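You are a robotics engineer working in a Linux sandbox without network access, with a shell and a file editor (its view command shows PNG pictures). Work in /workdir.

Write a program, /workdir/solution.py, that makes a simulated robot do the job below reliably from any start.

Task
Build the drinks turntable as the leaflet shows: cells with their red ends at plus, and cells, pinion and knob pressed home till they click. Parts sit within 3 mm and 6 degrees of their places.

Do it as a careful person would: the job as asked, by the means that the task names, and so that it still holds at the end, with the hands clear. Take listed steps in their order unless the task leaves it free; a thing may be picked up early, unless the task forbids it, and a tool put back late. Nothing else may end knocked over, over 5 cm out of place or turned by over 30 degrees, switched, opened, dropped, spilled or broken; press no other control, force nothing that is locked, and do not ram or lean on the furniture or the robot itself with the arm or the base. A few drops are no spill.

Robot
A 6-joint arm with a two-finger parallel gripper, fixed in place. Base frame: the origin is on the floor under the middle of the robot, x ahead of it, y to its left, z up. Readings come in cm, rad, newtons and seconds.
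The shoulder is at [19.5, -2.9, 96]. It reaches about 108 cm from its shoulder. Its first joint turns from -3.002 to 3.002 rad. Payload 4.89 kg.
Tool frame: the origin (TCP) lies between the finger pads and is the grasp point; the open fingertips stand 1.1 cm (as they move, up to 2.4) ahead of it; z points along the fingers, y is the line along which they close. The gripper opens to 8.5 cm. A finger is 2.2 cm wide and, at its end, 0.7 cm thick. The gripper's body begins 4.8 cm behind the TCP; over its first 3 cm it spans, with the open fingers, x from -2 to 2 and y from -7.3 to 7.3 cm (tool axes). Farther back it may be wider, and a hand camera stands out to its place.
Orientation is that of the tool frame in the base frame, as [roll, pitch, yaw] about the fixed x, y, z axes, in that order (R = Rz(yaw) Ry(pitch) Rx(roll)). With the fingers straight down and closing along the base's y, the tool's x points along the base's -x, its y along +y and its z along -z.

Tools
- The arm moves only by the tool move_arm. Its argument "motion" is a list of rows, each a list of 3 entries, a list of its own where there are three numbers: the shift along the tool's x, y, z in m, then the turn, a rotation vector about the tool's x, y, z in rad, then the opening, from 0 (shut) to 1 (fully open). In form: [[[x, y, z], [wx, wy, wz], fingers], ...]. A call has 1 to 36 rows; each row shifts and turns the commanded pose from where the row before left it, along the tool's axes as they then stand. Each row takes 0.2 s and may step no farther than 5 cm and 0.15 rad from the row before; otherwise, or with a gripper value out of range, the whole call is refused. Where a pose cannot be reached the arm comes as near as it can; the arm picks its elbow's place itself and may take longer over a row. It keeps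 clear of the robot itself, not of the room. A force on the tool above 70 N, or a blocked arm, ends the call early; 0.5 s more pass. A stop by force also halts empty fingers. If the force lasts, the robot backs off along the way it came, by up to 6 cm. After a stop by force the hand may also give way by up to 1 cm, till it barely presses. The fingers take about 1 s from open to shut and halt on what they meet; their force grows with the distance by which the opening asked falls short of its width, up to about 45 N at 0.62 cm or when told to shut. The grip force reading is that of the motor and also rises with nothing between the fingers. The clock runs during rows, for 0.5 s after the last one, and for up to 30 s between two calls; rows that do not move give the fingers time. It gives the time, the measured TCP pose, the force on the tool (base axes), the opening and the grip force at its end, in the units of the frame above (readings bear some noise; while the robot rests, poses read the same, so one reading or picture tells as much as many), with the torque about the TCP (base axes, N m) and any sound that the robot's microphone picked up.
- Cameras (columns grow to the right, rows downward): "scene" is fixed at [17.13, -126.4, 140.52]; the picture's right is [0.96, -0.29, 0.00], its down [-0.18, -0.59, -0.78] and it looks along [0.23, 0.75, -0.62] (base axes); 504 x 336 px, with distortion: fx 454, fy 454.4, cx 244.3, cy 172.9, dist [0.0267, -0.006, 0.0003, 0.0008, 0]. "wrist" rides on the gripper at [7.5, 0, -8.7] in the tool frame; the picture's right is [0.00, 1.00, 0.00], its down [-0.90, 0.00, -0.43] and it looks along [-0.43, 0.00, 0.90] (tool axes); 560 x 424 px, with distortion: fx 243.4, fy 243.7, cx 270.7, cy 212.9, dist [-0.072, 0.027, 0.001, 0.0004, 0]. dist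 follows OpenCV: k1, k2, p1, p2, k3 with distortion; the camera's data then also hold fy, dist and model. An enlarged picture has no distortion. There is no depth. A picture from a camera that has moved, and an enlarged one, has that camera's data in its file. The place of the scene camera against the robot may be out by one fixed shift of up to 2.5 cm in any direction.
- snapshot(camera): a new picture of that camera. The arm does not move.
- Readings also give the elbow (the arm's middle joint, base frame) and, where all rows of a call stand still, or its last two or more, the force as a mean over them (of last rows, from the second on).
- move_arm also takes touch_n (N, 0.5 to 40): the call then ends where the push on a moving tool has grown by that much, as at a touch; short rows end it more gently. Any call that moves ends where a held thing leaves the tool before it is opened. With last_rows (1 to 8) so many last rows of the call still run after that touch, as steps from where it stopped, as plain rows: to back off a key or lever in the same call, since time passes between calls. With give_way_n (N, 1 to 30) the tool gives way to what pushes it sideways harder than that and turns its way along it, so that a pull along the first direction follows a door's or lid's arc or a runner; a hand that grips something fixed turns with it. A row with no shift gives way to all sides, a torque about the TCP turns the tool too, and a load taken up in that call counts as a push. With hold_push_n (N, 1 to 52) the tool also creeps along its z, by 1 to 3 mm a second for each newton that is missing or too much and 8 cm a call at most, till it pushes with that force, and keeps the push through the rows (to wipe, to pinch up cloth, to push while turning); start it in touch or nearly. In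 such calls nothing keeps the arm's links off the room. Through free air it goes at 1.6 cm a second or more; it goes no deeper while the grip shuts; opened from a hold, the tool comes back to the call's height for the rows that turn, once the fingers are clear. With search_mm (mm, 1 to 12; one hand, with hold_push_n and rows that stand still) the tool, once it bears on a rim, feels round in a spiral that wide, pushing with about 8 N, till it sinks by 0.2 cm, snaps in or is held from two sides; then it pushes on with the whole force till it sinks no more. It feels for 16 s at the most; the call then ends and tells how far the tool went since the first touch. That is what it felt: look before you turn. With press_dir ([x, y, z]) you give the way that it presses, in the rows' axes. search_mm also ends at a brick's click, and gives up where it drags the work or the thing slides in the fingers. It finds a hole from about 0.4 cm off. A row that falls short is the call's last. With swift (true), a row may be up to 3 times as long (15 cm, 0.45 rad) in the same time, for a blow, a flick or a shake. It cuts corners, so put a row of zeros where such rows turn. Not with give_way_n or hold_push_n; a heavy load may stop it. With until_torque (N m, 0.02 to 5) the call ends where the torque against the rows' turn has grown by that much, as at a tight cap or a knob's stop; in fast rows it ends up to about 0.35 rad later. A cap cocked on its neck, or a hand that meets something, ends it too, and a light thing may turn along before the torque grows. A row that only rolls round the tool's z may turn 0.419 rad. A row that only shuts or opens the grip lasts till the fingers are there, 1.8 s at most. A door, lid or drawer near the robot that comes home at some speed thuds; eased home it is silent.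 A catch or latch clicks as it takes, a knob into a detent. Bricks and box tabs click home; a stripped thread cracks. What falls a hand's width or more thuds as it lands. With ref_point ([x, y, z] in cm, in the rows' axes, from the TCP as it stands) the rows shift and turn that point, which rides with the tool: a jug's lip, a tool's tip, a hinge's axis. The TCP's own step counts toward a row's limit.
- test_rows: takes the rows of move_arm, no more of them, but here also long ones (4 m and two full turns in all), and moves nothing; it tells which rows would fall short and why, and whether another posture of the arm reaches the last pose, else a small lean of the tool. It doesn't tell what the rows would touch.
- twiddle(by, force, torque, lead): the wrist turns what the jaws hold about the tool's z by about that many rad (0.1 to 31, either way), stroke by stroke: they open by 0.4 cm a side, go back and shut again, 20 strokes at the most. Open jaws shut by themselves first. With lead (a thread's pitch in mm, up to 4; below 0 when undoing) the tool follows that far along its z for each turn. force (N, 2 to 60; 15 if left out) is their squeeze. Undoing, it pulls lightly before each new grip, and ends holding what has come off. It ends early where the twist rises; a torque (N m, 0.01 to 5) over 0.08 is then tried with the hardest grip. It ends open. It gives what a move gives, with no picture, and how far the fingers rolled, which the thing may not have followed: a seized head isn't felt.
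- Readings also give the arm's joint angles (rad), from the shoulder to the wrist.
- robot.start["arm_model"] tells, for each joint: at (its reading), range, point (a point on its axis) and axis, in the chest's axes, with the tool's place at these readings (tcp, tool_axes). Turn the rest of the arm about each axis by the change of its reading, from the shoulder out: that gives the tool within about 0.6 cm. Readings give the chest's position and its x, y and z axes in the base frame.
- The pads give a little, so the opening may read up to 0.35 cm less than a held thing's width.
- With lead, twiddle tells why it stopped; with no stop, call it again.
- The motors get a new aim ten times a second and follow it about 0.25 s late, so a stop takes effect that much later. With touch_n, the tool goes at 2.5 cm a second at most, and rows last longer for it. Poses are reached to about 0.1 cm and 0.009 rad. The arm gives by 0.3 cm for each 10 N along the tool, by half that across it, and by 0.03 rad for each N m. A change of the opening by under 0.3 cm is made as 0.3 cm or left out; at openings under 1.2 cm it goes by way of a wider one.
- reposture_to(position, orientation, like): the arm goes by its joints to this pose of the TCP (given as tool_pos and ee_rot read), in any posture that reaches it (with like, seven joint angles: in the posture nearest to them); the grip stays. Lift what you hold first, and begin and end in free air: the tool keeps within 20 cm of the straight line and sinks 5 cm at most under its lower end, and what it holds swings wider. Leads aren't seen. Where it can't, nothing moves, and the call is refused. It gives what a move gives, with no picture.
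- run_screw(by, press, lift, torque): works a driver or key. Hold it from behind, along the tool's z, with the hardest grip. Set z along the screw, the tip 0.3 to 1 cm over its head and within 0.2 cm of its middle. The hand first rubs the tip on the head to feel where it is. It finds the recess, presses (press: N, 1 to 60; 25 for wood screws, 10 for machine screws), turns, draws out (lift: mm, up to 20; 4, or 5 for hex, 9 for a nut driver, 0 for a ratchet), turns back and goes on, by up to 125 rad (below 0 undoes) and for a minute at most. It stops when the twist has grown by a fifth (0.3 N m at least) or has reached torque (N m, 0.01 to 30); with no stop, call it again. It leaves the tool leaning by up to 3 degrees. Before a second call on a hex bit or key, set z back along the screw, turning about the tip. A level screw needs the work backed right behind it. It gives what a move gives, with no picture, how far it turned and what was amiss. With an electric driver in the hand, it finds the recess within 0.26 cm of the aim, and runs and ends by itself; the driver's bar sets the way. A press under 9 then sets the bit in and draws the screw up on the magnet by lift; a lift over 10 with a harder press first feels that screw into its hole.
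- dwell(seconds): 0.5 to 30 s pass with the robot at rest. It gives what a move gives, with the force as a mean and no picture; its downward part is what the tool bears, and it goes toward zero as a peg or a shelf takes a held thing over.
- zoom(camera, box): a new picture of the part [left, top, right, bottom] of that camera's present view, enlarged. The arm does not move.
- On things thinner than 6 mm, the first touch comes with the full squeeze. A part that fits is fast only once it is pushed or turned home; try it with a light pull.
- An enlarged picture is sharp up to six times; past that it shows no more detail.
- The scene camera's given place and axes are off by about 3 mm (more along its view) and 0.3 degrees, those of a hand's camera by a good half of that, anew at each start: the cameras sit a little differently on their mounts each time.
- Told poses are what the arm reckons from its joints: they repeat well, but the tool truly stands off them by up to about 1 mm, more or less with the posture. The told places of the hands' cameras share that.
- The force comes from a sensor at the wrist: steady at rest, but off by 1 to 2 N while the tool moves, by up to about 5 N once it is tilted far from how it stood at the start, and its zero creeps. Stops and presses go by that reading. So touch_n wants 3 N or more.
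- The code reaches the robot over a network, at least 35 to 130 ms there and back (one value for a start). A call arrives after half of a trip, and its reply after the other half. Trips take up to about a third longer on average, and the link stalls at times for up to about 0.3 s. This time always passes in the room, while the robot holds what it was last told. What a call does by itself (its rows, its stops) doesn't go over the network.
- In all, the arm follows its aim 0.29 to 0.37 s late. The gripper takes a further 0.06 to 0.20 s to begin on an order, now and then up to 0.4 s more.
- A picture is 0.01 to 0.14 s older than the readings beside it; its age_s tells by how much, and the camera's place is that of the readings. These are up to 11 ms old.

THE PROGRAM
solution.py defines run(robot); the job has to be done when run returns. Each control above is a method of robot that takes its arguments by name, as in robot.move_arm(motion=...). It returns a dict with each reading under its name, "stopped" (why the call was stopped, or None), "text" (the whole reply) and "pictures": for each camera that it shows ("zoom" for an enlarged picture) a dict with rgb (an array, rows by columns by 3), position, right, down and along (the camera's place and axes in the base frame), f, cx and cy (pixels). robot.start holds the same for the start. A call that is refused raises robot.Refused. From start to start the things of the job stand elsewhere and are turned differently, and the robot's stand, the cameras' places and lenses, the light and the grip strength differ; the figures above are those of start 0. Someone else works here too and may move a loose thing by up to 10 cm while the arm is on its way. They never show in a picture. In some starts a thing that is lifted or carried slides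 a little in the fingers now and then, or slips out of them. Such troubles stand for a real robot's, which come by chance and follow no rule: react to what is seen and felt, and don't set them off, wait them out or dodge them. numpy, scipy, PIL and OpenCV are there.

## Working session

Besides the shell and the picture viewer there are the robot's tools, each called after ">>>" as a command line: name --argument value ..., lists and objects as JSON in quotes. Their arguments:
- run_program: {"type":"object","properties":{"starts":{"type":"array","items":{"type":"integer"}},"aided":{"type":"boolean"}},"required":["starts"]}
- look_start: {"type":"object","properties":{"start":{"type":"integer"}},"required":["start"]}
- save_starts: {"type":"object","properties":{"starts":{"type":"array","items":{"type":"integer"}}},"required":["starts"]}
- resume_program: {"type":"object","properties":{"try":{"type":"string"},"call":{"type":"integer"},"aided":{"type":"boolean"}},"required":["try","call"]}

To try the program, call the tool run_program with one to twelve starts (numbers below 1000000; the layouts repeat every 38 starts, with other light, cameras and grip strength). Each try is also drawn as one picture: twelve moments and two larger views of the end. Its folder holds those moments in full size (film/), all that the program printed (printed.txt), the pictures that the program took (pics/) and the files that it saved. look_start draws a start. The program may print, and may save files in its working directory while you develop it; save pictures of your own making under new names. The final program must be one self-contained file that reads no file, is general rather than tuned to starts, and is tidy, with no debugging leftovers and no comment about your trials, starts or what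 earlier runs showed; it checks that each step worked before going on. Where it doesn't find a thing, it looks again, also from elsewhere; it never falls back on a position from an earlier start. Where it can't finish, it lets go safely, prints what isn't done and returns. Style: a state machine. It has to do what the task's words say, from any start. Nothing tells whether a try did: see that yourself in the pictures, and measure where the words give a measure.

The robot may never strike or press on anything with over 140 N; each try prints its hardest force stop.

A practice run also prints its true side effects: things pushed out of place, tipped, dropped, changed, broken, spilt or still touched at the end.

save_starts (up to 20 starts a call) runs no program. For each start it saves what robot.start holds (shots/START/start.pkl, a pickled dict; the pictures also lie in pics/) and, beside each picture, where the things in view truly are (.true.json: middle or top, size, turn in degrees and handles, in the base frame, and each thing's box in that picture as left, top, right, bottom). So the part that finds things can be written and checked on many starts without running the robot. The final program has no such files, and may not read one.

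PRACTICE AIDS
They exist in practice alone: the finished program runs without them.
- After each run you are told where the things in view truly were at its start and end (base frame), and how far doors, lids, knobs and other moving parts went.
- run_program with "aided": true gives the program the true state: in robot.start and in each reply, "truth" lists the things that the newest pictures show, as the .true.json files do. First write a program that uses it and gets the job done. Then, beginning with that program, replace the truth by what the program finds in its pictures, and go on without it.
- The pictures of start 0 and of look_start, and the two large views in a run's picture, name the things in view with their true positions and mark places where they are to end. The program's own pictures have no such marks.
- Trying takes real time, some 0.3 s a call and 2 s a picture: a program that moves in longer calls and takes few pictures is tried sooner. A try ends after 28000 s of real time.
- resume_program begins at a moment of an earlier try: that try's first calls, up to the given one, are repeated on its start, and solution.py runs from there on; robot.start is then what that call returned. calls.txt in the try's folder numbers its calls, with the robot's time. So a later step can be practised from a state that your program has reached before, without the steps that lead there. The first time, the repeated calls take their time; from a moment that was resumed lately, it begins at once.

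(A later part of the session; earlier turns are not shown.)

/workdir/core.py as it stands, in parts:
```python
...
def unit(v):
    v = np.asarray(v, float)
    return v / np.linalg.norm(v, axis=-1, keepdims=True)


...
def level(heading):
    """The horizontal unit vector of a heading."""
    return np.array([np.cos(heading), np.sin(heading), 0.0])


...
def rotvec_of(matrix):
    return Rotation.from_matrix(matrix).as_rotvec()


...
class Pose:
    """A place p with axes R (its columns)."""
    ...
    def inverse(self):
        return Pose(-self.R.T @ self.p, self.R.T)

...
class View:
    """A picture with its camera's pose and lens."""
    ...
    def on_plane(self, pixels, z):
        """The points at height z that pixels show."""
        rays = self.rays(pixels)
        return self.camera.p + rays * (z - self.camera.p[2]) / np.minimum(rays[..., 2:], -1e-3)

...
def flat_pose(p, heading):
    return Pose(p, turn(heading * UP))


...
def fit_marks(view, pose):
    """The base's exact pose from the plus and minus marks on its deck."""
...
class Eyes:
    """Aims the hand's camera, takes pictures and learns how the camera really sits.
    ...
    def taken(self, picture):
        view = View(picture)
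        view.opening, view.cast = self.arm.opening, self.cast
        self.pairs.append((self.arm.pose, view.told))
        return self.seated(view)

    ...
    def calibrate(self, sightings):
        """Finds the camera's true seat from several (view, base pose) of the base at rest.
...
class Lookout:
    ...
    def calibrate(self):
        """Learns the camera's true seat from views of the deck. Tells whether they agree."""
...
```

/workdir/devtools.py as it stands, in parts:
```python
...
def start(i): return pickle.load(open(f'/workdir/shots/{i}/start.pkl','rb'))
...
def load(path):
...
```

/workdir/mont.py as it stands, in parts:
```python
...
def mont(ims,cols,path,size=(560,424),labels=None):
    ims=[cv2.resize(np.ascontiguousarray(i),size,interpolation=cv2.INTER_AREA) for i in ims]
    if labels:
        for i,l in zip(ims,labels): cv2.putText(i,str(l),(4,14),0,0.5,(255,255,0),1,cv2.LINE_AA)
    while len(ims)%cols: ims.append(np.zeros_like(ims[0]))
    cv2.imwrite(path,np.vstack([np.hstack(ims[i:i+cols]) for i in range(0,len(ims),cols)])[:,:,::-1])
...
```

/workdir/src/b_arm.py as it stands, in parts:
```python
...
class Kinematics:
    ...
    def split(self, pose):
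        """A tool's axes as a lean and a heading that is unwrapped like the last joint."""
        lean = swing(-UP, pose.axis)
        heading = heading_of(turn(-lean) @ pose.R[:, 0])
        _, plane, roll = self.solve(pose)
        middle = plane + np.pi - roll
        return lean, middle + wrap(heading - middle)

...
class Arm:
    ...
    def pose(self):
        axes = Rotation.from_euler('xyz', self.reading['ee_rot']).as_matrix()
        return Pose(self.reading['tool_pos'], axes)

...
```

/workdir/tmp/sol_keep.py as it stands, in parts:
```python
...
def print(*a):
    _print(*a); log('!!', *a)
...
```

>>> run_program --starts '[82,83,84,85,86,87,88,89,90,91,92,93]'

```text
start 82: the program ran to its end; ended at 841 s after 624 calls; force stops 0; side effects: none; picture: runs/038_start82/film.png
truly, at the start (base frame, cm): turntable base middle [51.5, -73.2, 76.4], turned -90.0 degrees; large gear middle [30.3, -46.9, 75.2], turned -101.0 degrees; blue gear middle [29.1, -60.6, 75.0], turned 53.0 degrees; orange roller middle [37.6, -59.1, 75.5], turned -179.0 degrees; orange roller middle [43.1, -59.0, 75.5], turned 1.0 degrees; orange roller middle [48.8, -58.9, 75.5], turned -179.0 degrees; orange roller middle [54.4, -58.8, 75.5], turned -179.0 degrees; turntable platter middle [42.0, -94.8, 75.6], turned -169.0 degrees; brass pinion middle [36.2, -71.1, 75.0], turned 152.0 degrees; speed knob middle [35.8, -78.1, 75.0], turned -83.0 degrees; battery cell middle [33.9, -46.6, 74.7], turned 53.0 degrees; battery cell middle [59.8, -43.1, 74.7], turned 134.0 degrees; carton middle [41.5, -24.2, 74.1], turned 0.0 degrees; carton front wall middle [41.5, -33.5, 74.1], turned to -0.0 degrees (shut 90.0, open 0.0); carton wall top middle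 [41.5, -35.7, 74.1], turned to 0.0 degrees (shut 90.0, open 0.0); carton left side middle [31.4, -24.2, 74.1], turned to 0.0 degrees (shut 90.0, open 0.0)
truly, at the end (base frame, cm): turntable base middle [51.5, -73.2, 76.4], turned -90.0 degrees; turntable platter middle [54.1, -73.2, 79.4], turned -147.0 degrees; speed knob middle [42.1, -73.2, 77.8], turned -22.0 degrees; parts board middle [45.9, -55.0, 74.3], turned -89.0 degrees; leaflet middle [77.4, -70.2, 87.3], turned -89.0 degrees
truly, parts that move: carton front wall turns from 90 (shut) to 0 (open) degrees: -0 at the start, -0 to -0 on the way, -0 at the end; carton wall top turns from 90 (shut) to 0 (open) degrees: 0 at the start, 0 to 0 on the way, 0 at the end; carton left side turns from 90 (shut) to 0 (open) degrees: 0 at the start, 0 to 0 on the way, 0 at the end; carton inner wall turns from 90 (shut) to 0 (open) degrees: 0 at the start, 0 to 0 on the way, 0 at the end; carton right front ear turns from 90 (shut) to 0 (open) degrees: 0 at the start, 0 to 0 on the way, 0 at the end; carton left front ear turns from 90 (shut) to 0 (open) degrees: 0 at the start, 0 to 0 on the way, 0 at the end; carton right side turns from 90 (shut) to 0 (open) degrees: 0 at the start, 0 to 0 on the way, 0 at the end
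cell: the views of the base disagree
cell: it has to be laid down anew
cell: it has slid too far in the fingers
blue gear: it no longer lies where it was seen
The turntable is built.

start 83: the program ran to its end; ended at 792 s after 603 calls; force stops 0; side effects: none; picture: runs/038_start83/film.png
truly, at the start (base frame, cm): turntable base middle [50.4, -71.8, 76.4], turned -96.0 degrees; large gear middle [30.0, -57.0, 75.2], turned 8.0 degrees; blue gear middle [32.9, -67.4, 75.0], turned -127.0 degrees; orange roller middle [42.2, -54.0, 75.5], turned -180.0 degrees; orange roller middle [47.6, -54.0, 75.5], turned 0.0 degrees; orange roller middle [53.4, -54.0, 75.5], turned -180.0 degrees; orange roller middle [59.0, -54.0, 75.5], turned -180.0 degrees; turntable platter middle [42.4, -94.6, 75.6], turned -179.0 degrees; brass pinion middle [35.5, -59.1, 75.0], turned -180.0 degrees; speed knob middle [29.1, -77.3, 75.0], turned -71.0 degrees; battery cell middle [50.9, -41.1, 74.7], turned -13.0 degrees; battery cell middle [59.4, -44.0, 75.2], turned 151.0 degrees; carton left front ear middle [31.5, -28.6, 74.1], turned to 0.0 degrees (shut 90.0, open 0.0); carton wall top middle [41.5, -30.7, 74.1], turned to 0.0 degrees (shut 90.0, open 0.0); carton front wall middle [41.5, -28.5, 74.1], turned to -0.0 degrees (shut 90.0, open 0.0); carton inner wall middle [41.5, -32.9, 74.1], turned to 0.0 degrees (shut 90.0, open 0.0)
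truly, at the end (base frame, cm): turntable base middle [50.4, -71.8, 76.4], turned -96.0 degrees; turntable platter middle [52.9, -72.1, 79.4], turned 171.0 degrees; speed knob middle [41.0, -70.8, 77.8], turned -14.0 degrees; leaflet middle [74.8, -79.7, 87.3], turned -89.0 degrees; parts board middle [50.6, -50.0, 74.3], turned -90.0 degrees
truly, parts that move: carton left front ear turns from 90 (shut) to 0 (open) degrees: 0 at the start, 0 to 0 on the way, 0 at the end; carton wall top turns from 90 (shut) to 0 (open) degrees: 0 at the start, 0 to 0 on the way, 0 at the end; carton front wall turns from 90 (shut) to 0 (open) degrees: -0 at the start, -0 to -0 on the way, -0 at the end; carton inner wall turns from 90 (shut) to 0 (open) degrees: 0 at the start, 0 to 0 on the way, 0 at the end; carton right front ear turns from 90 (shut) to 0 (open) degrees: 0 at the start, 0 to 0 on the way, 0 at the end
blue gear: it no longer lies where it was seen
The turntable is built.

start 84: the program ran to its end; ended at 762 s after 592 calls; force stops 0; side effects: none; picture: runs/038_start84/film.png
truly, at the start (base frame, cm): turntable base middle [56.2, -61.6, 76.4], turned -85.0 degrees; large gear middle [32.0, -33.7, 75.2], turned 129.0 degrees; blue gear middle [38.1, -52.4, 75.0], turned 101.0 degrees; orange roller middle [48.7, -44.7, 75.5], turned -175.0 degrees; orange roller middle [54.2, -44.3, 75.5], turned 5.0 degrees; orange roller middle [59.9, -43.8, 75.5], turned -175.0 degrees; orange roller middle [65.5, -43.4, 75.5], turned -175.0 degrees; turntable platter middle [45.4, -85.5, 75.6], turned 121.0 degrees; brass pinion middle [41.6, -46.4, 75.0], turned -41.0 degrees; speed knob middle [38.6, -57.6, 75.0], turned 104.0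 degrees; battery cell middle [56.7, -39.4, 75.2], turned 12.0 degrees; battery cell middle [58.4, -25.7, 74.7], turned 5.0 degrees; leaflet middle [81.9, -5.5, 87.3], turned -90.0 degrees; yellow tin middle [64.5, -11.5, 75.3], turned -90.0 degrees; purple flask middle [64.5, 2.0, 75.3], turned 0.0 degrees; carton right side middle [56.6, -9.1, 74.1], turned to 0.0 degrees (shut 90.0, open 0.0)
truly, at the end (base frame, cm): turntable base middle [56.2, -61.5, 76.4], turned -85.0 degrees; turntable platter middle [58.9, -61.4, 79.4], turned 119.0 degrees; speed knob middle [46.8, -62.4, 77.8], turned 148.0 degrees; parts board middle [56.7, -40.1, 74.3], turned -86.0 degrees; leaflet middle [82.0, -54.7, 87.3], turned -86.0 degrees
truly, parts that move: carton right side turns from 90 (shut) to 0 (open) degrees: 0 at the start, 0 to 0 on the way, 0 at the end; carton inner wall turns from 90 (shut) to 0 (open) degrees: 0 at the start, 0 to 0 on the way, 0 at the end; carton wall top turns from 90 (shut) to 0 (open) degrees: 0 at the start, 0 to 0 on the way, 0 at the end; carton right front ear turns from 90 (shut) to 0 (open) degrees: 0 at the start, 0 to 0 on the way, 0 at the end; carton front wall turns from 90 (shut) to 0 (open) degrees: -0 at the start, -0 to -0 on the way, -0 at the end; carton left front ear turns from 90 (shut) to 0 (open) degrees: 0 at the start, 0 to 0 on the way, 0 at the end
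cell: the views of the base disagree
blue gear: it no longer lies where it was seen
The turntable is built.

start 85: the program ran to its end; ended at 750 s after 552 calls; force stops 0; side effects: none; picture: runs/038_start85/film.png
truly, at the start (base frame, cm): turntable base middle [79.9, -1.3, 76.4], turned -145.0 degrees; large gear middle [58.5, -7.7, 75.2], turned 60.0 degrees; blue gear middle [47.8, 6.8, 75.0], turned -72.0 degrees; orange roller middle [60.9, 5.8, 75.5], turned -135.0 degrees; orange roller middle [64.8, 9.6, 75.5], turned 45.0 degrees; orange roller middle [68.9, 13.7, 75.5], turned -135.0 degrees; orange roller middle [72.8, 17.7, 75.5], turned -135.0 degrees; turntable platter middle [95.9, -23.4, 75.6], turned -42.0 degrees; brass pinion middle [63.7, -5.0, 75.0], turned -64.0 degrees; speed knob middle [66.0, -17.3, 75.0], turned -60.0 degrees; battery cell middle [54.8, 18.9, 74.7], turned -67.0 degrees; battery cell middle [62.5, 21.5, 75.2], turned -102.0 degrees; carton back wall middle [29.2, 36.5, 74.1], turned to -0.0 degrees (shut 90.0, open 0.0); carton middle [35.8, 29.9, 74.1], turned 45.0 degrees; carton right back ear middle [36.4, 43.6, 74.1], turned to 0.0 degrees (shut 90.0, open 0.0); carton right side middle [42.9, 37.1, 74.1], turned to 0.0 degrees (shut 90.0, open 0.0)
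truly, at the end (base frame, cm): turntable base middle [79.9, -1.3, 76.4], turned -145.0 degrees; turntable platter middle [81.4, -3.4, 79.4], turned -39.0 degrees; speed knob middle [74.5, 6.4, 77.8], turned -75.0 degrees; leaflet middle [99.4, 18.2, 87.3], turned -41.0 degrees; parts board middle [64.0, 14.5, 74.3], turned -45.0 degrees; carton inner wall middle [45.6, 20.2, 74.1], turned to 0.0 degrees (shut 90.0, open 0.0)
truly, parts that move: carton back wall turns from 90 (shut) to 0 (open) degrees: -0 at the start, -0 to -0 on the way, -0 at the end; carton right back ear turns from 90 (shut) to 0 (open) degrees: 0 at the start, 0 to 0 on the way, 0 at the end; carton right side turns from 90 (shut) to 0 (open) degrees: 0 at the start, 0 to 0 on the way, 0 at the end; carton inner wall turns from 90 (shut) to 0 (open) degrees: 0 at the start, 0 to 0 on the way, 0 at the end; carton wall top turns from 90 (shut) to 0 (open) degrees: 0 at the start, 0 to 0 on the way, 0 at the end; carton front wall turns from 90 (shut) to 0 (open) degrees: -0 at the start, -0 to -0 on the way, -0 at the end; carton left front ear turns from 90 (shut) to 0 (open) degrees: 0 at the start, 0 to 0 on the way, 0 at the end; carton right front ear turns from 90 (shut) to 0 (open) degrees: 0 at the start, 0 to 0 on the way, 0 at the end
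The turntable is built.

start 86: the program ran to its end; ended at 847 s after 638 calls; force stops 0; side effects: none; picture: runs/038_start86/film.png
truly, at the start (base frame, cm): turntable base middle [52.6, -58.2, 76.4], turned -84.0 degrees; large gear middle [35.3, -65.6, 75.2], turned 2.0 degrees; blue gear middle [27.5, -63.9, 75.0], turned -60.0 degrees; orange roller middle [42.2, -44.0, 75.5], turned -180.0 degrees; orange roller middle [47.6, -44.0, 75.5], turned 0.0 degrees; orange roller middle [53.4, -44.0, 75.5], turned -180.0 degrees; orange roller middle [59.0, -44.0, 75.5], turned -180.0 degrees; turntable platter middle [47.7, -82.2, 75.6], turned -179.0 degrees; brass pinion middle [31.7, -43.7, 75.0], turned 47.0 degrees; speed knob middle [32.1, -73.8, 75.0], turned -50.0 degrees; battery cell middle [39.2, -29.0, 74.7], turned -127.0 degrees; battery cell middle [54.1, -35.4, 75.2], turned 77.0 degrees; parts board middle [50.5, -40.0, 74.3], turned -90.0 degrees; carton inner wall middle [41.5, -22.9, 74.1], turned to 0.0 degrees (shut 90.0, open 0.0); carton wall top middle [41.5, -20.7, 74.1], turned to 0.0 degrees (shut 90.0, open 0.0); leaflet middle [77.4, -56.7, 87.3], turned -90.0 degrees
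truly, at the end (base frame, cm): turntable base middle [52.6, -58.2, 76.4], turned -84.0 degrees; turntable platter middle [55.1, -57.9, 79.4], turned -179.0 degrees; speed knob middle [43.3, -59.1, 77.8], turned -3.0 degrees; parts board middle [50.6, -40.0, 74.3], turned -90.0 degrees; leaflet middle [77.4, -56.7, 87.3], turned -90.0 degrees
truly, parts that move: carton inner wall turns from 90 (shut) to 0 (open) degrees: 0 at the start, 0 to 0 on the way, 0 at the end; carton wall top turns from 90 (shut) to 0 (open) degrees: 0 at the start, 0 to 0 on the way, 0 at the end; carton right front ear turns from 90 (shut) to 0 (open) degrees: 0 at the start, 0 to 0 on the way, 0 at the end; carton front wall turns from 90 (shut) to 0 (open) degrees: -0 at the start, -0 to -0 on the way, -0 at the end; carton left front ear turns from 90 (shut) to 0 (open) degrees: 0 at the start, 0 to 0 on the way, 0 at the end; carton right side turns from 90 (shut) to 0 (open) degrees: 0 at the start, 0 to 0 on the way, 0 at the end; carton right back ear turns from 90 (shut) to 0 (open) degrees: 0 at the start, 0 to 0 on the way, 0 at the end
pinion: it is not where it was looked for
pinion: it no longer lies where it was seen
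pinion: it is not where it was looked for
The turntable is built.

start 87: the program ran to its end; ended at 711 s after 562 calls; force stops 0; side effects: none; picture: runs/038_start87/film.png
truly, at the start (base frame, cm): turntable base middle [49.0, -59.7, 76.4], turned -87.0 degrees; large gear middle [34.2, -45.7, 75.2], turned 16.0 degrees; blue gear middle [40.7, -44.8, 75.0], turned 101.0 degrees; orange roller middle [47.2, -44.0, 75.5], turned -180.0 degrees; orange roller middle [52.6, -44.0, 75.5], turned 0.0 degrees; orange roller middle [58.4, -44.0, 75.5], turned -180.0 degrees; orange roller middle [64.0, -44.0, 75.5], turned -180.0 degrees; turntable platter middle [57.2, -85.6, 75.6], turned -149.0 degrees; brass pinion middle [33.9, -63.9, 75.0], turned -36.0 degrees; speed knob middle [40.9, -77.4, 75.0], turned -89.0 degrees; battery cell middle [36.1, -36.7, 74.7], turned -8.0 degrees; battery cell middle [52.0, -29.6, 74.7], turned -96.0 degrees; carton inner wall middle [46.5, -22.9, 74.1], turned to 0.0 degrees (shut 90.0, open 0.0); carton wall top middle [46.5, -20.7, 74.1], turned to 0.0 degrees (shut 90.0, open 0.0); carton front wall middle [46.5, -18.5, 74.1], turned to -0.0 degrees (shut 90.0, open 0.0); carton left front ear middle [36.5, -18.6, 74.1], turned to 0.0 degrees (shut 90.0, open 0.0)
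truly, at the end (base frame, cm): turntable base middle [49.0, -59.7, 76.4], turned -87.0 degrees; turntable platter middle [51.7, -59.5, 79.4], turned -126.0 degrees; speed knob middle [39.7, -60.1, 77.8], turned -42.0 degrees; parts board middle [55.6, -40.0, 74.3], turned -90.0 degrees; leaflet middle [81.8, -62.4, 87.3], turned -90.0 degrees
truly, parts that move: carton inner wall turns from 90 (shut) to 0 (open) degrees: 0 at the start, 0 to 0 on the way, 0 at the end; carton wall top turns from 90 (shut) to 0 (open) degrees: 0 at the start, 0 to 0 on the way, 0 at the end; carton front wall turns from 90 (shut) to 0 (open) degrees: -0 at the start, -0 to -0 on the way, -0 at the end; carton left front ear turns from 90 (shut) to 0 (open) degrees: 0 at the start, 0 to 0 on the way, 0 at the end; carton right front ear turns from 90 (shut) to 0 (open) degrees: 0 at the start, 0 to 0 on the way, 0 at the end
The turntable is built.

start 88: the program ran to its end; ended at 790 s after 592 calls; force stops 0; side effects: none; picture: runs/038_start88/film.png
truly, at the start (base frame, cm): turntable base middle [70.9, 14.4, 76.4], turned 133.0 degrees; large gear middle [39.5, 18.7, 75.2], turned -33.0 degrees; blue gear middle [49.1, 13.0, 75.0], turned 106.0 degrees; orange roller middle [56.8, 20.1, 75.5], turned -128.0 degrees; orange roller middle [60.2, 24.4, 75.5], turned 52.0 degrees; orange roller middle [63.7, 28.9, 75.5], turned -128.0 degrees; orange roller middle [67.1, 33.4, 75.5], turned -128.0 degrees; turntable platter middle [90.3, -2.4, 75.6], turned -102.0 degrees; brass pinion middle [66.8, -2.7, 75.0], turned -3.0 degrees; speed knob middle [73.3, -10.8, 75.0], turned 10.0 degrees; battery cell middle [51.9, 28.4, 75.4], turned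 -65.0 degrees; battery cell middle [59.5, 39.0, 75.2], turned -126.0 degrees; parts board middle [58.8, 29.1, 74.3], turned -38.0 degrees; carton inner wall middle [38.5, 34.3, 74.1], turned to 0.0 degrees (shut 90.0, open 0.0); carton left front ear middle [28.3, 30.3, 74.1], turned to 0.0 degrees (shut 90.0, open 0.0); carton wall top middle [36.9, 35.9, 74.1], turned to 0.0 degrees (shut 90.0, open 0.0)
truly, at the end (base frame, cm): turntable base middle [70.9, 14.4, 76.4], turned 133.0 degrees; turntable platter middle [69.1, 12.7, 79.4], turned -103.0 degrees; speed knob middle [77.8, 20.8, 77.8], turned 56.0 degrees; leaflet middle [94.5, 28.1, 87.3], turned -44.0 degrees; parts board middle [58.8, 29.1, 74.3], turned -38.0 degrees
truly, parts that move: carton inner wall turns from 90 (shut) to 0 (open) degrees: 0 at the start, 0 to 0 on the way, 0 at the end; carton left front ear turns from 90 (shut) to 0 (open) degrees: 0 at the start, 0 to 0 on the way, 0 at the end; carton wall top turns from 90 (shut) to 0 (open) degrees: 0 at the start, 0 to 0 on the way, 0 at the end; carton front wall turns from 90 (shut) to 0 (open) degrees: -0 at the start, -0 to -0 on the way, -0 at the end; carton right front ear turns from 90 (shut) to 0 (open) degrees: 0 at the start, 0 to 0 on the way, 0 at the end
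platter: it no longer lies where it was seen
The turntable is built.

start 89: the program ran to its end; ended at 740 s after 567 calls; force stops 0; side effects: none; picture: runs/038_start89/film.png
truly, at the start (base frame, cm): turntable base middle [48.9, -54.5, 76.4], turned -90.0 degrees; large gear middle [30.4, -35.4, 75.2], turned -26.0 degrees; blue gear middle [32.6, -58.0, 75.0], turned -163.0 degrees; orange roller middle [42.2, -39.0, 75.5], turned -180.0 degrees; orange roller middle [47.6, -39.0, 75.5], turned 0.0 degrees; orange roller middle [53.4, -39.0, 75.5], turned -180.0 degrees; orange roller middle [59.0, -39.0, 75.5], turned -180.0 degrees; turntable platter middle [53.6, -81.2, 75.6], turned -16.0 degrees; brass pinion middle [29.9, -45.6, 75.0], turned 87.0 degrees; speed knob middle [38.6, -68.4, 75.0], turned 18.0 degrees; battery cell middle [43.0, -43.4, 74.7], turned 2.0 degrees; battery cell middle [51.3, -25.7, 74.7], turned 46.0 degrees; carton inner wall middle [41.5, -17.9, 74.1], turned to 0.0 degrees (shut 90.0, open 0.0); parts board middle [50.5, -35.0, 74.3], turned -90.0 degrees; carton left front ear middle [31.5, -13.6, 74.1], turned to 0.0 degrees (shut 90.0, open 0.0); carton wall top middle [41.5, -15.7, 74.1], turned to 0.0 degrees (shut 90.0, open 0.0)
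truly, at the end (base frame, cm): turntable base middle [48.9, -54.5, 76.4], turned -90.0 degrees; turntable platter middle [51.5, -54.4, 79.4], turned -12.0 degrees; speed knob middle [39.5, -54.5, 77.8], turned 78.0 degrees; parts board middle [50.6, -35.0, 74.3], turned -90.0 degrees; leaflet middle [76.6, -65.7, 87.3], turned -90.0 degrees
truly, parts that move: carton inner wall turns from 90 (shut) to 0 (open) degrees: 0 at the start, 0 to 0 on the way, 0 at the end; carton left front ear turns from 90 (shut) to 0 (open) degrees: 0 at the start, 0 to 0 on the way, 0 at the end; carton wall top turns from 90 (shut) to 0 (open) degrees: 0 at the start, 0 to 0 on the way, 0 at the end; carton front wall turns from 90 (shut) to 0 (open) degrees: -0 at the start, -0 to -0 on the way, -0 at the end; carton right front ear turns from 90 (shut) to 0 (open) degrees: 0 at the start, 0 to 0 on the way, 0 at the end
cell: it has slipped out of the fingers
The turntable is built.

start 90: the program ran to its end; ended at 739 s after 577 calls; force stops 0; side effects: none; picture: runs/038_start90/film.png
truly, at the start (base frame, cm): turntable base middle [50.3, -61.8, 76.4], turned -100.0 degrees; large gear middle [35.4, -39.7, 75.2], turned 108.0 degrees; blue gear middle [34.2, -64.2, 75.0], turned -178.0 degrees; orange roller middle [44.3, -44.4, 75.5], turned 179.0 degrees; orange roller middle [49.7, -44.5, 75.5], turned -1.0 degrees; orange roller middle [55.5, -44.7, 75.5], turned 179.0 degrees; orange roller middle [61.1, -44.8, 75.5], turned 179.0 degrees; turntable platter middle [39.4, -86.3, 75.6], turned 13.0 degrees; brass pinion middle [33.9, -49.2, 75.0], turned -13.0 degrees; speed knob middle [29.3, -70.9, 75.0], turned 34.0 degrees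; battery cell middle [50.9, -40.0, 75.2], turned -11.0 degrees; battery cell middle [68.0, -33.2, 74.7], turned 13.0 degrees; carton inner wall middle [41.5, -22.9, 74.1], turned to 0.0 degrees (shut 90.0, open 0.0); carton wall top middle [41.5, -20.7, 74.1], turned to 0.0 degrees (shut 90.0, open 0.0); carton front wall middle [41.5, -18.5, 74.1], turned to -0.0 degrees (shut 90.0, open 0.0); carton right front ear middle [51.5, -18.6, 74.1], turned to 0.0 degrees (shut 90.0, open 0.0)
truly, at the end (base frame, cm): turntable base middle [50.3, -61.8, 76.4], turned -100.0 degrees; turntable platter middle [52.9, -62.3, 79.4], turned 10.0 degrees; speed knob middle [41.1, -60.2, 77.8], turned 94.0 degrees; parts board middle [52.8, -40.6, 74.3], turned -91.0 degrees; leaflet middle [76.3, -64.8, 87.3], turned -88.0 degrees
truly, parts that move: carton inner wall turns from 90 (shut) to 0 (open) degrees: 0 at the start, 0 to 0 on the way, 0 at the end; carton wall top turns from 90 (shut) to 0 (open) degrees: 0 at the start, 0 to 0 on the way, 0 at the end; carton front wall turns from 90 (shut) to 0 (open) degrees: -0 at the start, -0 to -0 on the way, -0 at the end; carton right front ear turns from 90 (shut) to 0 (open) degrees: 0 at the start, 0 to 0 on the way, 0 at the end; carton left front ear turns from 90 (shut) to 0 (open) degrees: 0 at the start, 0 to 0 on the way, 0 at the end
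blue gear: it has slipped out of the fingers
The turntable is built.

start 91: the program ran to its end; ended at 695 s after 544 calls; force stops 0; side effects: none; picture: runs/038_start91/film.png
truly, at the start (base frame, cm): turntable base middle [46.8, -53.1, 76.4], turned -91.0 degrees; large gear middle [30.3, -35.0, 75.2], turned 162.0 degrees; blue gear middle [31.9, -42.8, 75.0], turned -89.0 degrees; orange roller middle [41.0, -37.7, 75.5], turned 178.0 degrees; orange roller middle [46.4, -37.9, 75.5], turned -2.0 degrees; orange roller middle [52.2, -38.1, 75.5], turned 178.0 degrees; orange roller middle [57.8, -38.2, 75.5], turned 178.0 degrees; turntable platter middle [49.8, -79.6, 75.6], turned -2.0 degrees; brass pinion middle [30.6, -51.4, 75.0], turned 122.0 degrees; speed knob middle [35.7, -68.8, 75.0], turned -136.0 degrees; battery cell middle [42.5, -27.0, 75.2], turned 81.0 degrees; battery cell middle [49.8, -28.9, 75.2], turned -77.0 degrees; parts board middle [49.4, -34.0, 74.3], turned -92.0 degrees
truly, at the end (base frame, cm): turntable base middle [46.8, -53.1, 76.4], turned -91.0 degrees; turntable platter middle [49.3, -53.2, 79.4], turned -3.0 degrees; speed knob middle [37.4, -53.0, 77.8], turned -77.0 degrees; parts board middle [49.5, -34.0, 74.3], turned -92.0 degrees; leaflet middle [75.3, -48.4, 87.3], turned -90.0 degrees
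truly, parts that move: carton inner wall turns from 90 (shut) to 0 (open) degrees: 0 at the start, 0 to 0 on the way, 0 at the end; carton wall top turns from 90 (shut) to 0 (open) degrees: 0 at the start, 0 to 0 on the way, 0 at the end; carton front wall turns from 90 (shut) to 0 (open) degrees: -0 at the start, -0 to -0 on the way, -0 at the end; carton left front ear turns from 90 (shut) to 0 (open) degrees: 0 at the start, 0 to 0 on the way, 0 at the end; carton right front ear turns from 90 (shut) to 0 (open) degrees: 0 at the start, 0 to 0 on the way, 0 at the end
The turntable is built.

start 92: the program ran to its end; ended at 780 s after 595 calls; force stops 0; side effects: none; picture: runs/038_start92/film.png
truly, at the start (base frame, cm): turntable base middle [43.6, -63.1, 76.4], turned -97.0 degrees; large gear middle [27.1, -57.9, 75.2], turned -81.0 degrees; blue gear middle [26.2, -34.7, 75.0], turned -174.0 degrees; orange roller middle [32.9, -43.0, 75.5], turned 166.0 degrees; orange roller middle [38.2, -44.3, 75.5], turned -14.0 degrees; orange roller middle [43.7, -45.7, 75.5], turned 166.0 degrees; orange roller middle [49.2, -47.0, 75.5], turned 166.0 degrees; turntable platter middle [47.7, -85.8, 75.6], turned 5.0 degrees; brass pinion middle [23.2, -48.0, 75.0], turned 17.0 degrees; speed knob middle [31.1, -81.4, 75.0], turned 160.0 degrees; battery cell middle [37.6, -33.9, 75.2], turned -164.0 degrees; battery cell middle [68.3, -39.4, 74.7], turned -28.0 degrees; parts board middle [41.9, -41.1, 74.3], turned -104.0 degrees
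truly, at the end (base frame, cm): turntable base middle [43.6, -63.1, 76.4], turned -97.0 degrees; turntable platter middle [46.3, -63.3, 79.4], turned 3.0 degrees; speed knob middle [34.3, -61.9, 77.8], turned -155.0 degrees; parts board middle [41.9, -41.1, 74.3], turned -104.0 degrees; leaflet middle [73.6, -72.9, 87.3], turned -78.0 degrees
truly, parts that move: carton inner wall turns from 90 (shut) to 0 (open) degrees: 0 at the start, 0 to 0 on the way, 0 at the end; carton wall top turns from 90 (shut) to 0 (open) degrees: 0 at the start, 0 to 0 on the way, 0 at the end; carton front wall turns from 90 (shut) to 0 (open) degrees: -0 at the start, -0 to -0 on the way, -0 at the end; carton right front ear turns from 90 (shut) to 0 (open) degrees: 0 at the start, 0 to 0 on the way, 0 at the end; carton left front ear turns from 90 (shut) to 0 (open) degrees: 0 at the start, 0 to 0 on the way, 0 at the end
cell: it has slipped out of the fingers
cell: it has to be laid down anew
pinion: it no longer lies where it was seen
The turntable is built.

start 93: the program ran to its end; ended at 773 s after 590 calls; force stops 0; side effects: none; picture: runs/038_start93/film.png
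truly, at the start (base frame, cm): turntable base middle [66.2, 54.6, 76.4], turned -2.0 degrees; large gear middle [34.7, 37.8, 75.2], turned 59.0 degrees; blue gear middle [64.3, 37.4, 75.0], turned -8.0 degrees; orange roller middle [51.5, 46.8, 75.5], turned -92.0 degrees; orange roller middle [51.7, 52.3, 75.5], turned 88.0 degrees; orange roller middle [51.9, 58.0, 75.5], turned -92.0 degrees; orange roller middle [52.1, 63.6, 75.5], turned -92.0 degrees; turntable platter middle [92.2, 50.1, 75.6], turned -64.0 degrees; brass pinion middle [58.4, 36.3, 75.0], turned 113.0 degrees; speed knob middle [78.4, 34.5, 75.0], turned 10.0 degrees; battery cell middle [37.8, 48.6, 74.7], turned 110.0 degrees; battery cell middle [41.4, 73.9, 74.7], turned 133.0 degrees; carton left front ear middle [23.6, 36.5, 74.1], turned to 0.0 degrees (shut 90.0, open 0.0); parts board middle [47.8, 55.3, 74.3], turned -2.0 degrees; carton inner wall middle [27.9, 46.5, 74.1], turned to 0.0 degrees (shut 90.0, open 0.0); carton wall top middle [25.7, 46.5, 74.1], turned to 0.0 degrees (shut 90.0, open 0.0)
truly, at the end (base frame, cm): turntable base middle [66.2, 54.6, 76.4], turned -2.0 degrees; turntable platter middle [66.4, 57.3, 79.4], turned -80.0 degrees; speed knob middle [65.9, 45.2, 77.8], turned 73.0 degrees; parts board middle [47.8, 55.2, 74.3], turned -2.0 degrees; leaflet middle [72.1, 79.8, 87.3], turned 1.0 degrees
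truly, parts that move: carton left front ear turns from 90 (shut) to 0 (open) degrees: 0 at the start, 0 to 0 on the way, 0 at the end; carton inner wall turns from 90 (shut) to 0 (open) degrees: 0 at the start, 0 to 0 on the way, 0 at the end; carton wall top turns from 90 (shut) to 0 (open) degrees: 0 at the start, 0 to 0 on the way, 0 at the end; carton front wall turns from 90 (shut) to 0 (open) degrees: -0 at the start, -0 to -0 on the way, -0 at the end; carton right front ear turns from 90 (shut) to 0 (open) degrees: 0 at the start, 0 to 0 on the way, 0 at the end
platter: it no longer lies where it was seen
The turntable is built.
```

View /workdir/runs/038_start82/film.png

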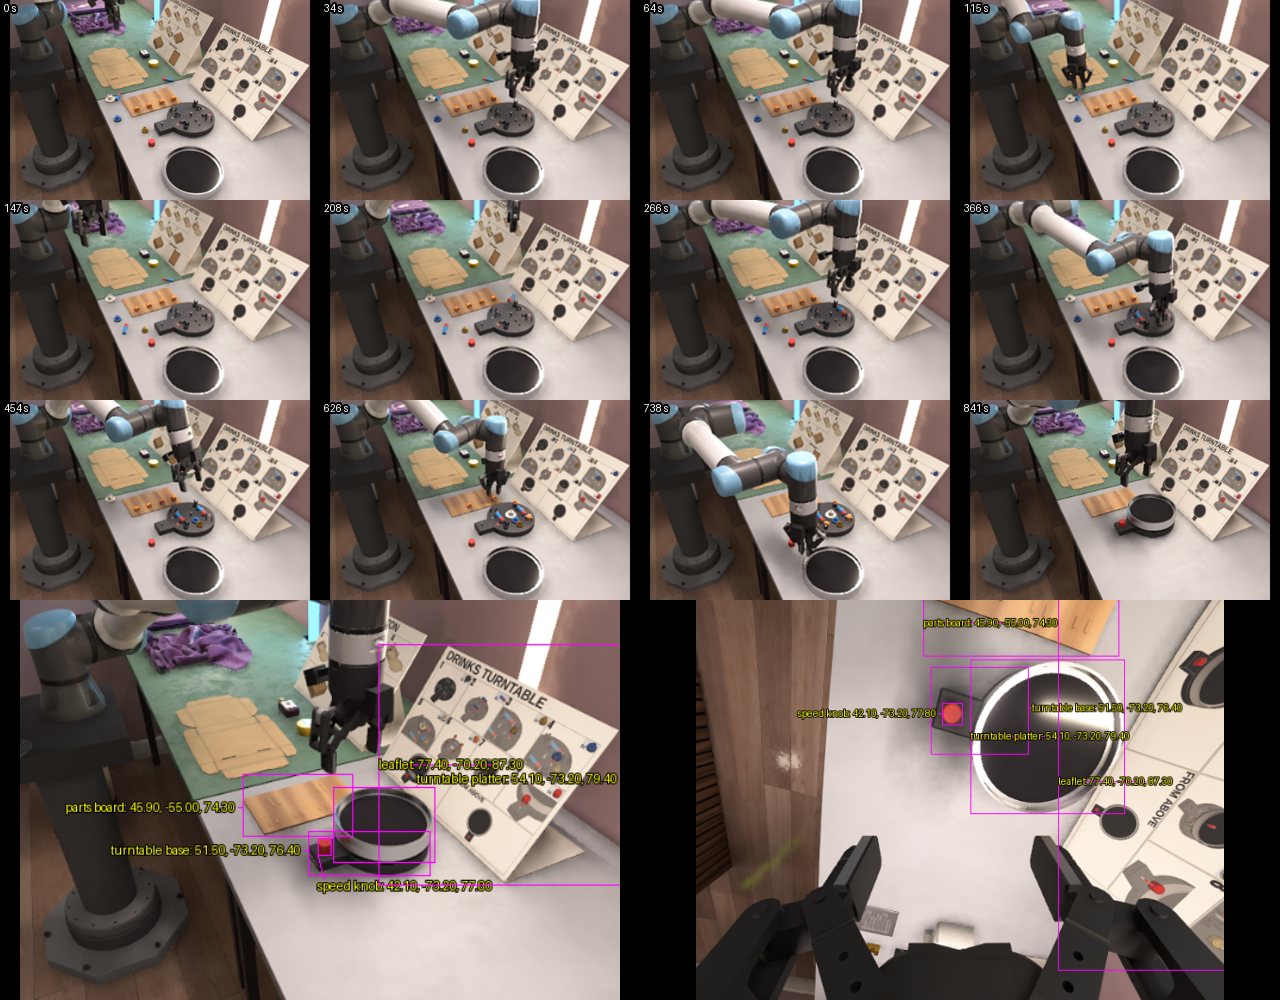

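```bash
cd /workdir; ls runs/038_start82; ls runs/038_start82/pics | head -40; ls runs/038_start82/pics | wc -l; head -60 runs/038_start82/calls.txt | cut -c1-160; cat mont.py | head -30
```

```text
calls.txt
film
film.png
pics
printed.txt
solution.py
000_scene.json
000_scene.png
000_wrist.json
000_wrist.png
001_scene.json
001_scene.png
003_wrist.json
003_wrist.png
006_wrist.json
006_wrist.png
008_zoom.json
008_zoom.png
010_zoom.json
010_zoom.png
013_zoom.json
013_zoom.png
016_zoom.json
016_zoom.png
019_zoom.json
019_zoom.png
022_zoom.json
022_zoom.png
024_wrist.json
024_wrist.png
027_zoom.json
027_zoom.png
029_zoom.json
029_zoom.png
031_zoom.json
031_zoom.png
034_zoom.json
034_zoom.png
037_zoom.json
037_zoom.png
040_zoom.json
040_zoom.png
042_wrist.json
042_wrist.png
044_wrist.json
044_wrist.png
350
1 0.1 s snapshot
2 4.8 s move_arm
3 4.8 s snapshot
4 8.2 s move_arm
5 8.2 s snapshot
6 11.1 s move_arm
7 11.2 s zoom
8 13.0 s move_arm
9 13.1 s zoom
10 15.4 s move_arm
11 15.5 s zoom
12 21.1 s move_arm
13 21.1 s zoom
14 29.2 s move_arm
15 29.2 s zoom
16 34.2 s move_arm
17 34.3 s zoom
18 37.5 s move_arm
19 37.6 s snapshot
20 40.5 s move_arm
21 40.6 s zoom
22 42.4 s move_arm
23 42.4 s zoom
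24 44.8 s move_arm
25 44.9 s zoom
26 50.5 s move_arm
27 50.5 s zoom
28 58.6 s move_arm
29 58.6 s zoom
30 63.6 s move_arm
31 63.7 s zoom
32 66.6 s move_arm
33 66.7 s snapshot
34 68.6 s move_arm
35 68.6 s snapshot
36 70.5 s move_arm
37 70.6 s snapshot
38 74.5 s move_arm
39 74.6 s snapshot
40 76.5 s move_arm
41 76.5 s snapshot
42 78.4 s move_arm
43 78.5 s snapshot
44 83.5 s move_arm
45 83.5 s snapshot
46 85.4 s move_arm
47 85.5 s snapshot
48 87.4 s move_arm
49 87.4 s snapshot
50 96.6 s move_arm
51 96.7 s snapshot
52 98.6 s move_arm
53 98.6 s snapshot
54 100.5 s move_arm
55 100.6 s snapshot
56 107.9 s move_arm
57 108.0 s snapshot
58 108.2 s zoom
59 115.0 s move_arm
60 115.0 s zoom
import pickle,sys,cv2,numpy as np
def mont(ims,cols,path,size=(560,424),labels=None):
    ims=[cv2.resize(np.ascontiguousarray(i),size,interpolation=cv2.INTER_AREA) for i in ims]
    if labels:
        for i,l in zip(ims,labels): cv2.putText(i,str(l),(4,14),0,0.5,(255,255,0),1,cv2.LINE_AA)
    while len(ims)%cols: ims.append(np.zeros_like(ims[0]))
    cv2.imwrite(path,np.vstack([np.hstack(ims[i:i+cols]) for i in range(0,len(ims),cols)])[:,:,::-1])
if __name__=='__main__':
    S=pickle.load(open(sys.argv[1],'rb')); K=[k for k,v in S.items() if isinstance(v,tuple) and (len(sys.argv)<3 or any(a in k for a in sys.argv[2:]))]
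    mont([S[k][1]['rgb'] for k in K],3,'tmp/m.png',(448,340),labels=K)
```

```bash
cd /workdir; head -30 runs/038_start84/calls.txt | tr '\n' ';'; ls runs/038_start84/pics | grep png | head -22 | tr '\n' ' '; python3 - <<'P'
import cv2, glob
from mont import mont
ims=[];lab=[]
for s in (82,84):
    fs=sorted(glob.glob(f'runs/038_start{s}/pics/*_zoom.png'))[:12]
    for f in fs: ims.append(cv2.imread(f)[:,:,::-1].copy()); lab.append(f'{s} '+f.split('/')[-1])
mont(ims,6,'tmp/m.png',(280,212),lab)
P
cat runs/038_start82/pics/008_zoom.json
```

```text
1 0.1 s snapshot;2 4.2 s move_arm;3 4.2 s snapshot;4 7.4 s move_arm;5 7.5 s snapshot;6 10.2 s move_arm;7 10.3 s zoom;8 12.2 s move_arm;9 12.3 s zoom;10 14.6 s move_arm;11 14.6 s zoom;12 20.2 s move_arm;13 20.3 s zoom;14 28.4 s move_arm;15 28.5 s zoom;16 33.7 s move_arm;17 33.8 s zoom;18 37.0 s move_arm;19 37.1 s snapshot;20 39.8 s move_arm;21 39.9 s zoom;22 41.6 s move_arm;23 41.7 s zoom;24 44.0 s move_arm;25 44.1 s zoom;26 49.7 s move_arm;27 49.7 s zoom;28 57.8 s move_arm;29 57.8 s zoom;30 62.8 s move_arm;000_scene.png 000_wrist.png 001_scene.png 003_wrist.png 006_wrist.png 008_zoom.png 010_zoom.png 013_zoom.png 016_zoom.png 019_zoom.png 022_zoom.png 024_wrist.png 027_zoom.png 029_zoom.png 031_zoom.png 034_zoom.png 037_zoom.png 040_zoom.png 042_wrist.png 044_wrist.png 047_wrist.png 049_wrist.png {"position": [52.1, -68.52, 99.19], "right": [0.9087, 0.4173, 0.0001], "down": [0.3659, -0.7972, 0.4802], "along": [0.2005, -0.4363, -0.8772], "f": 588.5, "cx": 279.3, "cy": 376.5, "age_s": 0.033}
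```

View /workdir/tmp/m.png

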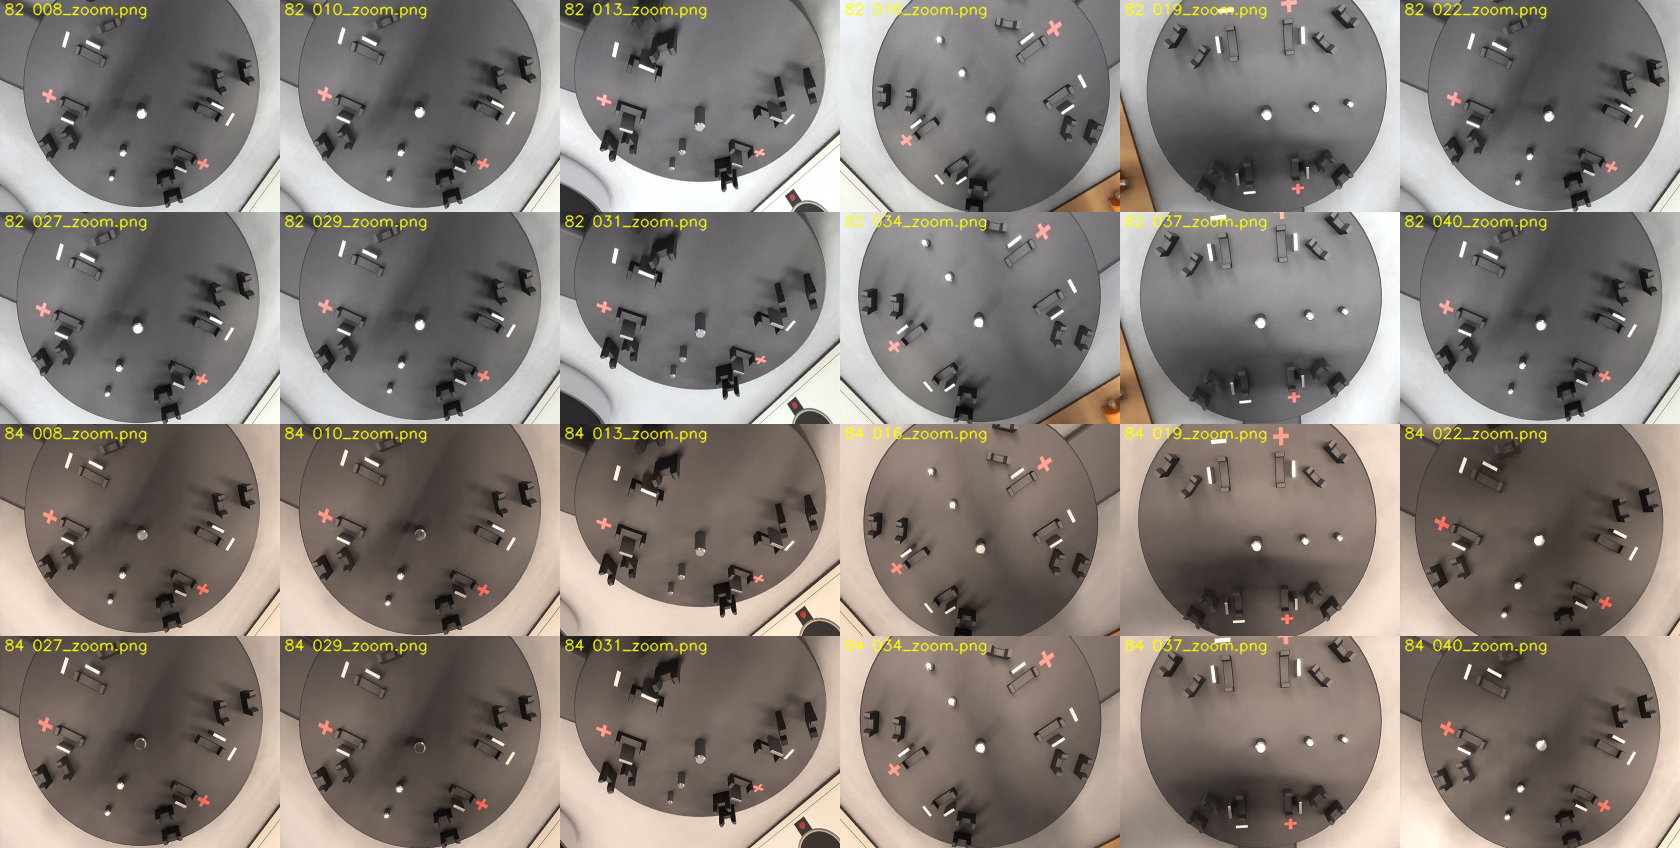

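```bash
cd /workdir; grep -h "calibrated" runs/03[2-7]*/log.txt | awk '{print $NF}' | sort -n | tr '\n' ' '; echo; grep -l "disagree" runs/*/printed.txt; for f in $(grep -l "disagree" runs/*/printed.txt); do d=$(dirname $f); [ -f $d/log.txt ] && grep -m14 "marks\|calibrated\|disagree" $d/log.txt; done; sed -n 1,60p devtools.py
```

```text
0.29 0.3 0.31 0.31 0.32 0.33 0.33 0.33 0.34 0.34 0.35 0.35 0.35 0.35 0.36 0.36 0.36 0.37 0.38 0.38 0.38 0.38 0.39 0.4 0.41 0.41 0.41 0.42 0.42 0.42 0.43 0.43 0.44 0.46 0.46 0.47 0.49 0.52 0.59 0.61 
runs/038_start82/printed.txt
runs/038_start84/printed.txt
from core import *
import pickle,json
def start(i): return pickle.load(open(f'/workdir/shots/{i}/start.pkl','rb'))
def truth(i):
    T={};seen=set()
    for c in ('scene','wrist'):
        for t in json.load(open(f'/workdir/shots/{i%38}/pics/000_{c}.true.json'))['things']:
            k=(t['name'],tuple(t['centre']))
            if k not in seen: seen.add(k); T.setdefault(t['name'],[]).append(t)
    return T
def truebase(i):
    b=truth(i)['turntable base'][0]; y=np.radians(b['yaw']); B=flat_pose(np.array(b['centre'])+2.6*level(y+np.pi/2),y); B.p[2]=76.8; return B
def overlay(view,pose,outline,k=1,im=None,col=(0,255,0)):
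    if im is None: im=cv2.resize(view.rgb,None,fx=k,fy=k,interpolation=cv2.INTER_CUBIC)
    for u in view.project(pose(outline[0])):
        if np.abs(u).max()<5000: cv2.circle(im,(int(((u[0]+.5)*k-.5)*16),int(((u[1]+.5)*k-.5)*16)),10,col,-1,cv2.LINE_AA,4)
    return im

def load(path):
    def cv(x):
        if isinstance(x,tuple) and x[0]=='View':
            v=View.__new__(View); v.__dict__.update(cv(x[1])); return v
        if isinstance(x,tuple) and x[0]=='Pose': return Pose(x[1],x[2])
        if isinstance(x,dict): return {k:cv(v) for k,v in x.items()}
        if isinstance(x,list): return [cv(v) for v in x]
        return x
    return cv(pickle.load(open(path,'rb')))
from mont import mont
from PIL import Image
def pic(path):
    j=json.load(open(path+'.json')); j['rgb']=np.array(Image.open(path+'.png').convert('RGB')); return View(j)
```

```bash
cd /workdir; cat > t_cal.py <<'P'
import sys, glob, json
from devtools import *
def picture(path):
    j=json.load(open(path+'.json')); j['rgb']=np.array(Image.open(path+'.png').convert('RGB')); return j
run=sys.argv[1]; s=int(run.split('start')[1])
class R: pass
rb=R(); rb.start={'pictures':{'wrist':picture(f'runs/{run}/pics/000_wrist')}}
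w=View(rb.start['pictures']['wrist'])
nominal=Pose([7.5,0,-8.7], np.column_stack([[0,1,0],unit([-0.9,0,-0.43]),unit([-0.43,0,0.9])]))
class A: opening=8.5
arm=A(); arm.pose=w.told@nominal.inverse()
eyes=Eyes(rb,arm)
zs=sorted(glob.glob(f'runs/{run}/pics/*_zoom.png'))[:12]
true=flat_pose(np.array(eval(sys.argv[2])),np.radians(float(sys.argv[3]))); true.p+=2.6*level(true.heading+np.pi/2); true.p[2]=76.8
for rnd in (0,1):
    base=true; S=[]
    for f in zs[6*rnd:6*rnd+6]:
        p=picture(f[:-4]); arm.pose=View(p).told@nominal.inverse()
        v=eyes.taken(p)
        aimed=v.on_plane(v.size/2,76.8)
        fit=fit_marks(v,base); base=fit.pose
        print(f[-12:], (fit.pose.p-true.p).round(2), np.degrees(fit.pose.heading-true.heading).round(2), round(fit.support,2), fit.count, 'aimed', (aimed-true.p).round(2))
        S.append((v,base))
    b,miss=eyes.calibrate(S[1:])
    d=eyes.mount.inverse()@eyes.seat
    print('miss',miss,(b.p-true.p).round(2),d.p.round(2),np.degrees(rotvec_of(d.R)).round(2))
P
python3 t_cal.py 038_start82 "[51.5,-73.2,76.4]" -90; python3 t_cal.py 038_start84 "[56.2,-61.6,76.4]" -85;  python3 t_cal.py 038_start83 "[50.4,-71.8,76.4]" -96 2>&1 | head -7
```

```text
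008_zoom.png [ 0.35 -0.16 -0.53] 0.24 1.0 116 aimed [0.17 0.03 0.  ]
010_zoom.png [ 0.35 -0.17 -0.51] 0.23 1.0 116 aimed [ 0.35 -0.03  0.  ]
013_zoom.png [ 0.42 -0.29 -0.35] 0.27 1.0 116 aimed [0.18 0.3  0.  ]
016_zoom.png [-0.07  0.41 -0.55] 0.24 1.0 116 aimed [ 0.27 -0.48  0.  ]
019_zoom.png [-0.36 -0.2  -0.58] 0.23 0.98 101 aimed [0.09 0.23 0.  ]
022_zoom.png [ 0.15 -0.55 -1.68] 0.35 0.64 116 aimed [-0.37 -0.05  0.  ]
miss 3.1467065898925313 [-0.07  0.01 -0.  ] [-0.4   0.12 -0.78] [ 0.18  0.45 -0.09]
027_zoom.png [0.   0.03 0.22] 0.46 1.0 116 aimed [0.05 0.31 0.  ]
029_zoom.png [0.01 0.04 0.21] 0.51 1.0 116 aimed [0.02 0.04 0.  ]
031_zoom.png [-0.06  0.18  0.17] 0.56 0.97 116 aimed [ 0.04 -0.08  0.  ]
034_zoom.png [-0.06  0.04  0.17] 0.47 1.0 116 aimed [-0.07  0.14  0.  ]
037_zoom.png [-0.05  0.01  0.14] 0.48 0.98 91 aimed [-0.06  0.07  0.  ]
040_zoom.png [-0.03  0.05  0.23] 0.48 1.0 116 aimed [-0.09  0.05  0.  ]
miss 0.4327416587933231 [-0.03  0.02 -0.12] [-0.21 -0.09 -0.52] [ 0.03 -0.1  -0.06]
008_zoom.png [-0.11 -0.48 -0.61] 0.12 1.0 116 aimed [-0.29 -0.42  0.  ]
010_zoom.png [-0.1  -0.47 -0.59] 0.11 1.0 116 aimed [-0.15 -0.38  0.  ]
013_zoom.png [-0.02 -0.65 -0.35] 0.1 1.0 116 aimed [-0.39 -0.02  0.  ]
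016_zoom.png [ 0.32  0.18 -0.59] 0.12 1.0 116 aimed [-0.17 -0.79  0.  ]
019_zoom.png [-0.35  0.16 -1.59] 0.21 0.6 116 aimed [0.46 0.   0.  ]
022_zoom.png [-0.15 -0.4  -0.65] 0.14 1.0 116 aimed [-0.38  0.18  0.  ]
miss 2.263038913812083 [-0.04 -0.04 -0.06] [ 0.36 -0.38 -0.79] [-0.87 -0.18 -0.17]
027_zoom.png [-0.04 -0.03  0.  ] 0.19 1.0 116 aimed [ 0.03 -0.2   0.  ]
029_zoom.png [-0.04 -0.04  0.01] 0.18 1.0 116 aimed [-0.06  0.04  0.  ]
031_zoom.png [-0.08 -0.04  0.02] -0.05 0.88 116 aimed [-0.09  0.04  0.  ]
034_zoom.png [-0.07 -0.01  0.06] 0.21 0.98 116 aimed [-0.12 -0.09  0.  ]
037_zoom.png [-0.11 -0.03  0.09] 0.17 0.94 90 aimed [0.   0.02 0.  ]
040_zoom.png [-0.04 -0.04 -0.01] 0.23 1.0 116 aimed [-0.14  0.03  0.  ]
miss 0.3528108699629203 [-0.08 -0.03 -0.05] [ 0.25 -0.06 -0.62] [ 0.07  0.   -0.01]
008_zoom.png [ 0.11  0.1  -0.29] 0.37 1.0 116 aimed [-0.02  0.29  0.  ]
010_zoom.png [ 0.12  0.11 -0.29] 0.37 1.0 116 aimed [0.15 0.26 0.  ]
013_zoom.png [ 0.2  -0.01 -0.29] 0.35 1.0 116 aimed [0.05 0.5  0.  ]
016_zoom.png [ 0.01  0.04 -0.26] 0.33 1.0 116 aimed [ 0.16 -0.16  0.  ]
019_zoom.png [ 0.16 -0.04 -0.29] 0.36 0.98 87 aimed [0.28 0.01 0.  ]
021_zoom.png [ 0.14  0.08 -0.28] 0.36 1.0 116 aimed [0.17 0.07 0.  ]
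miss 0.40129264025018885 [ 0.1   0.03 -0.03] [-0.08  0.1  -0.21] [-0.14  0.03  0.03]
```

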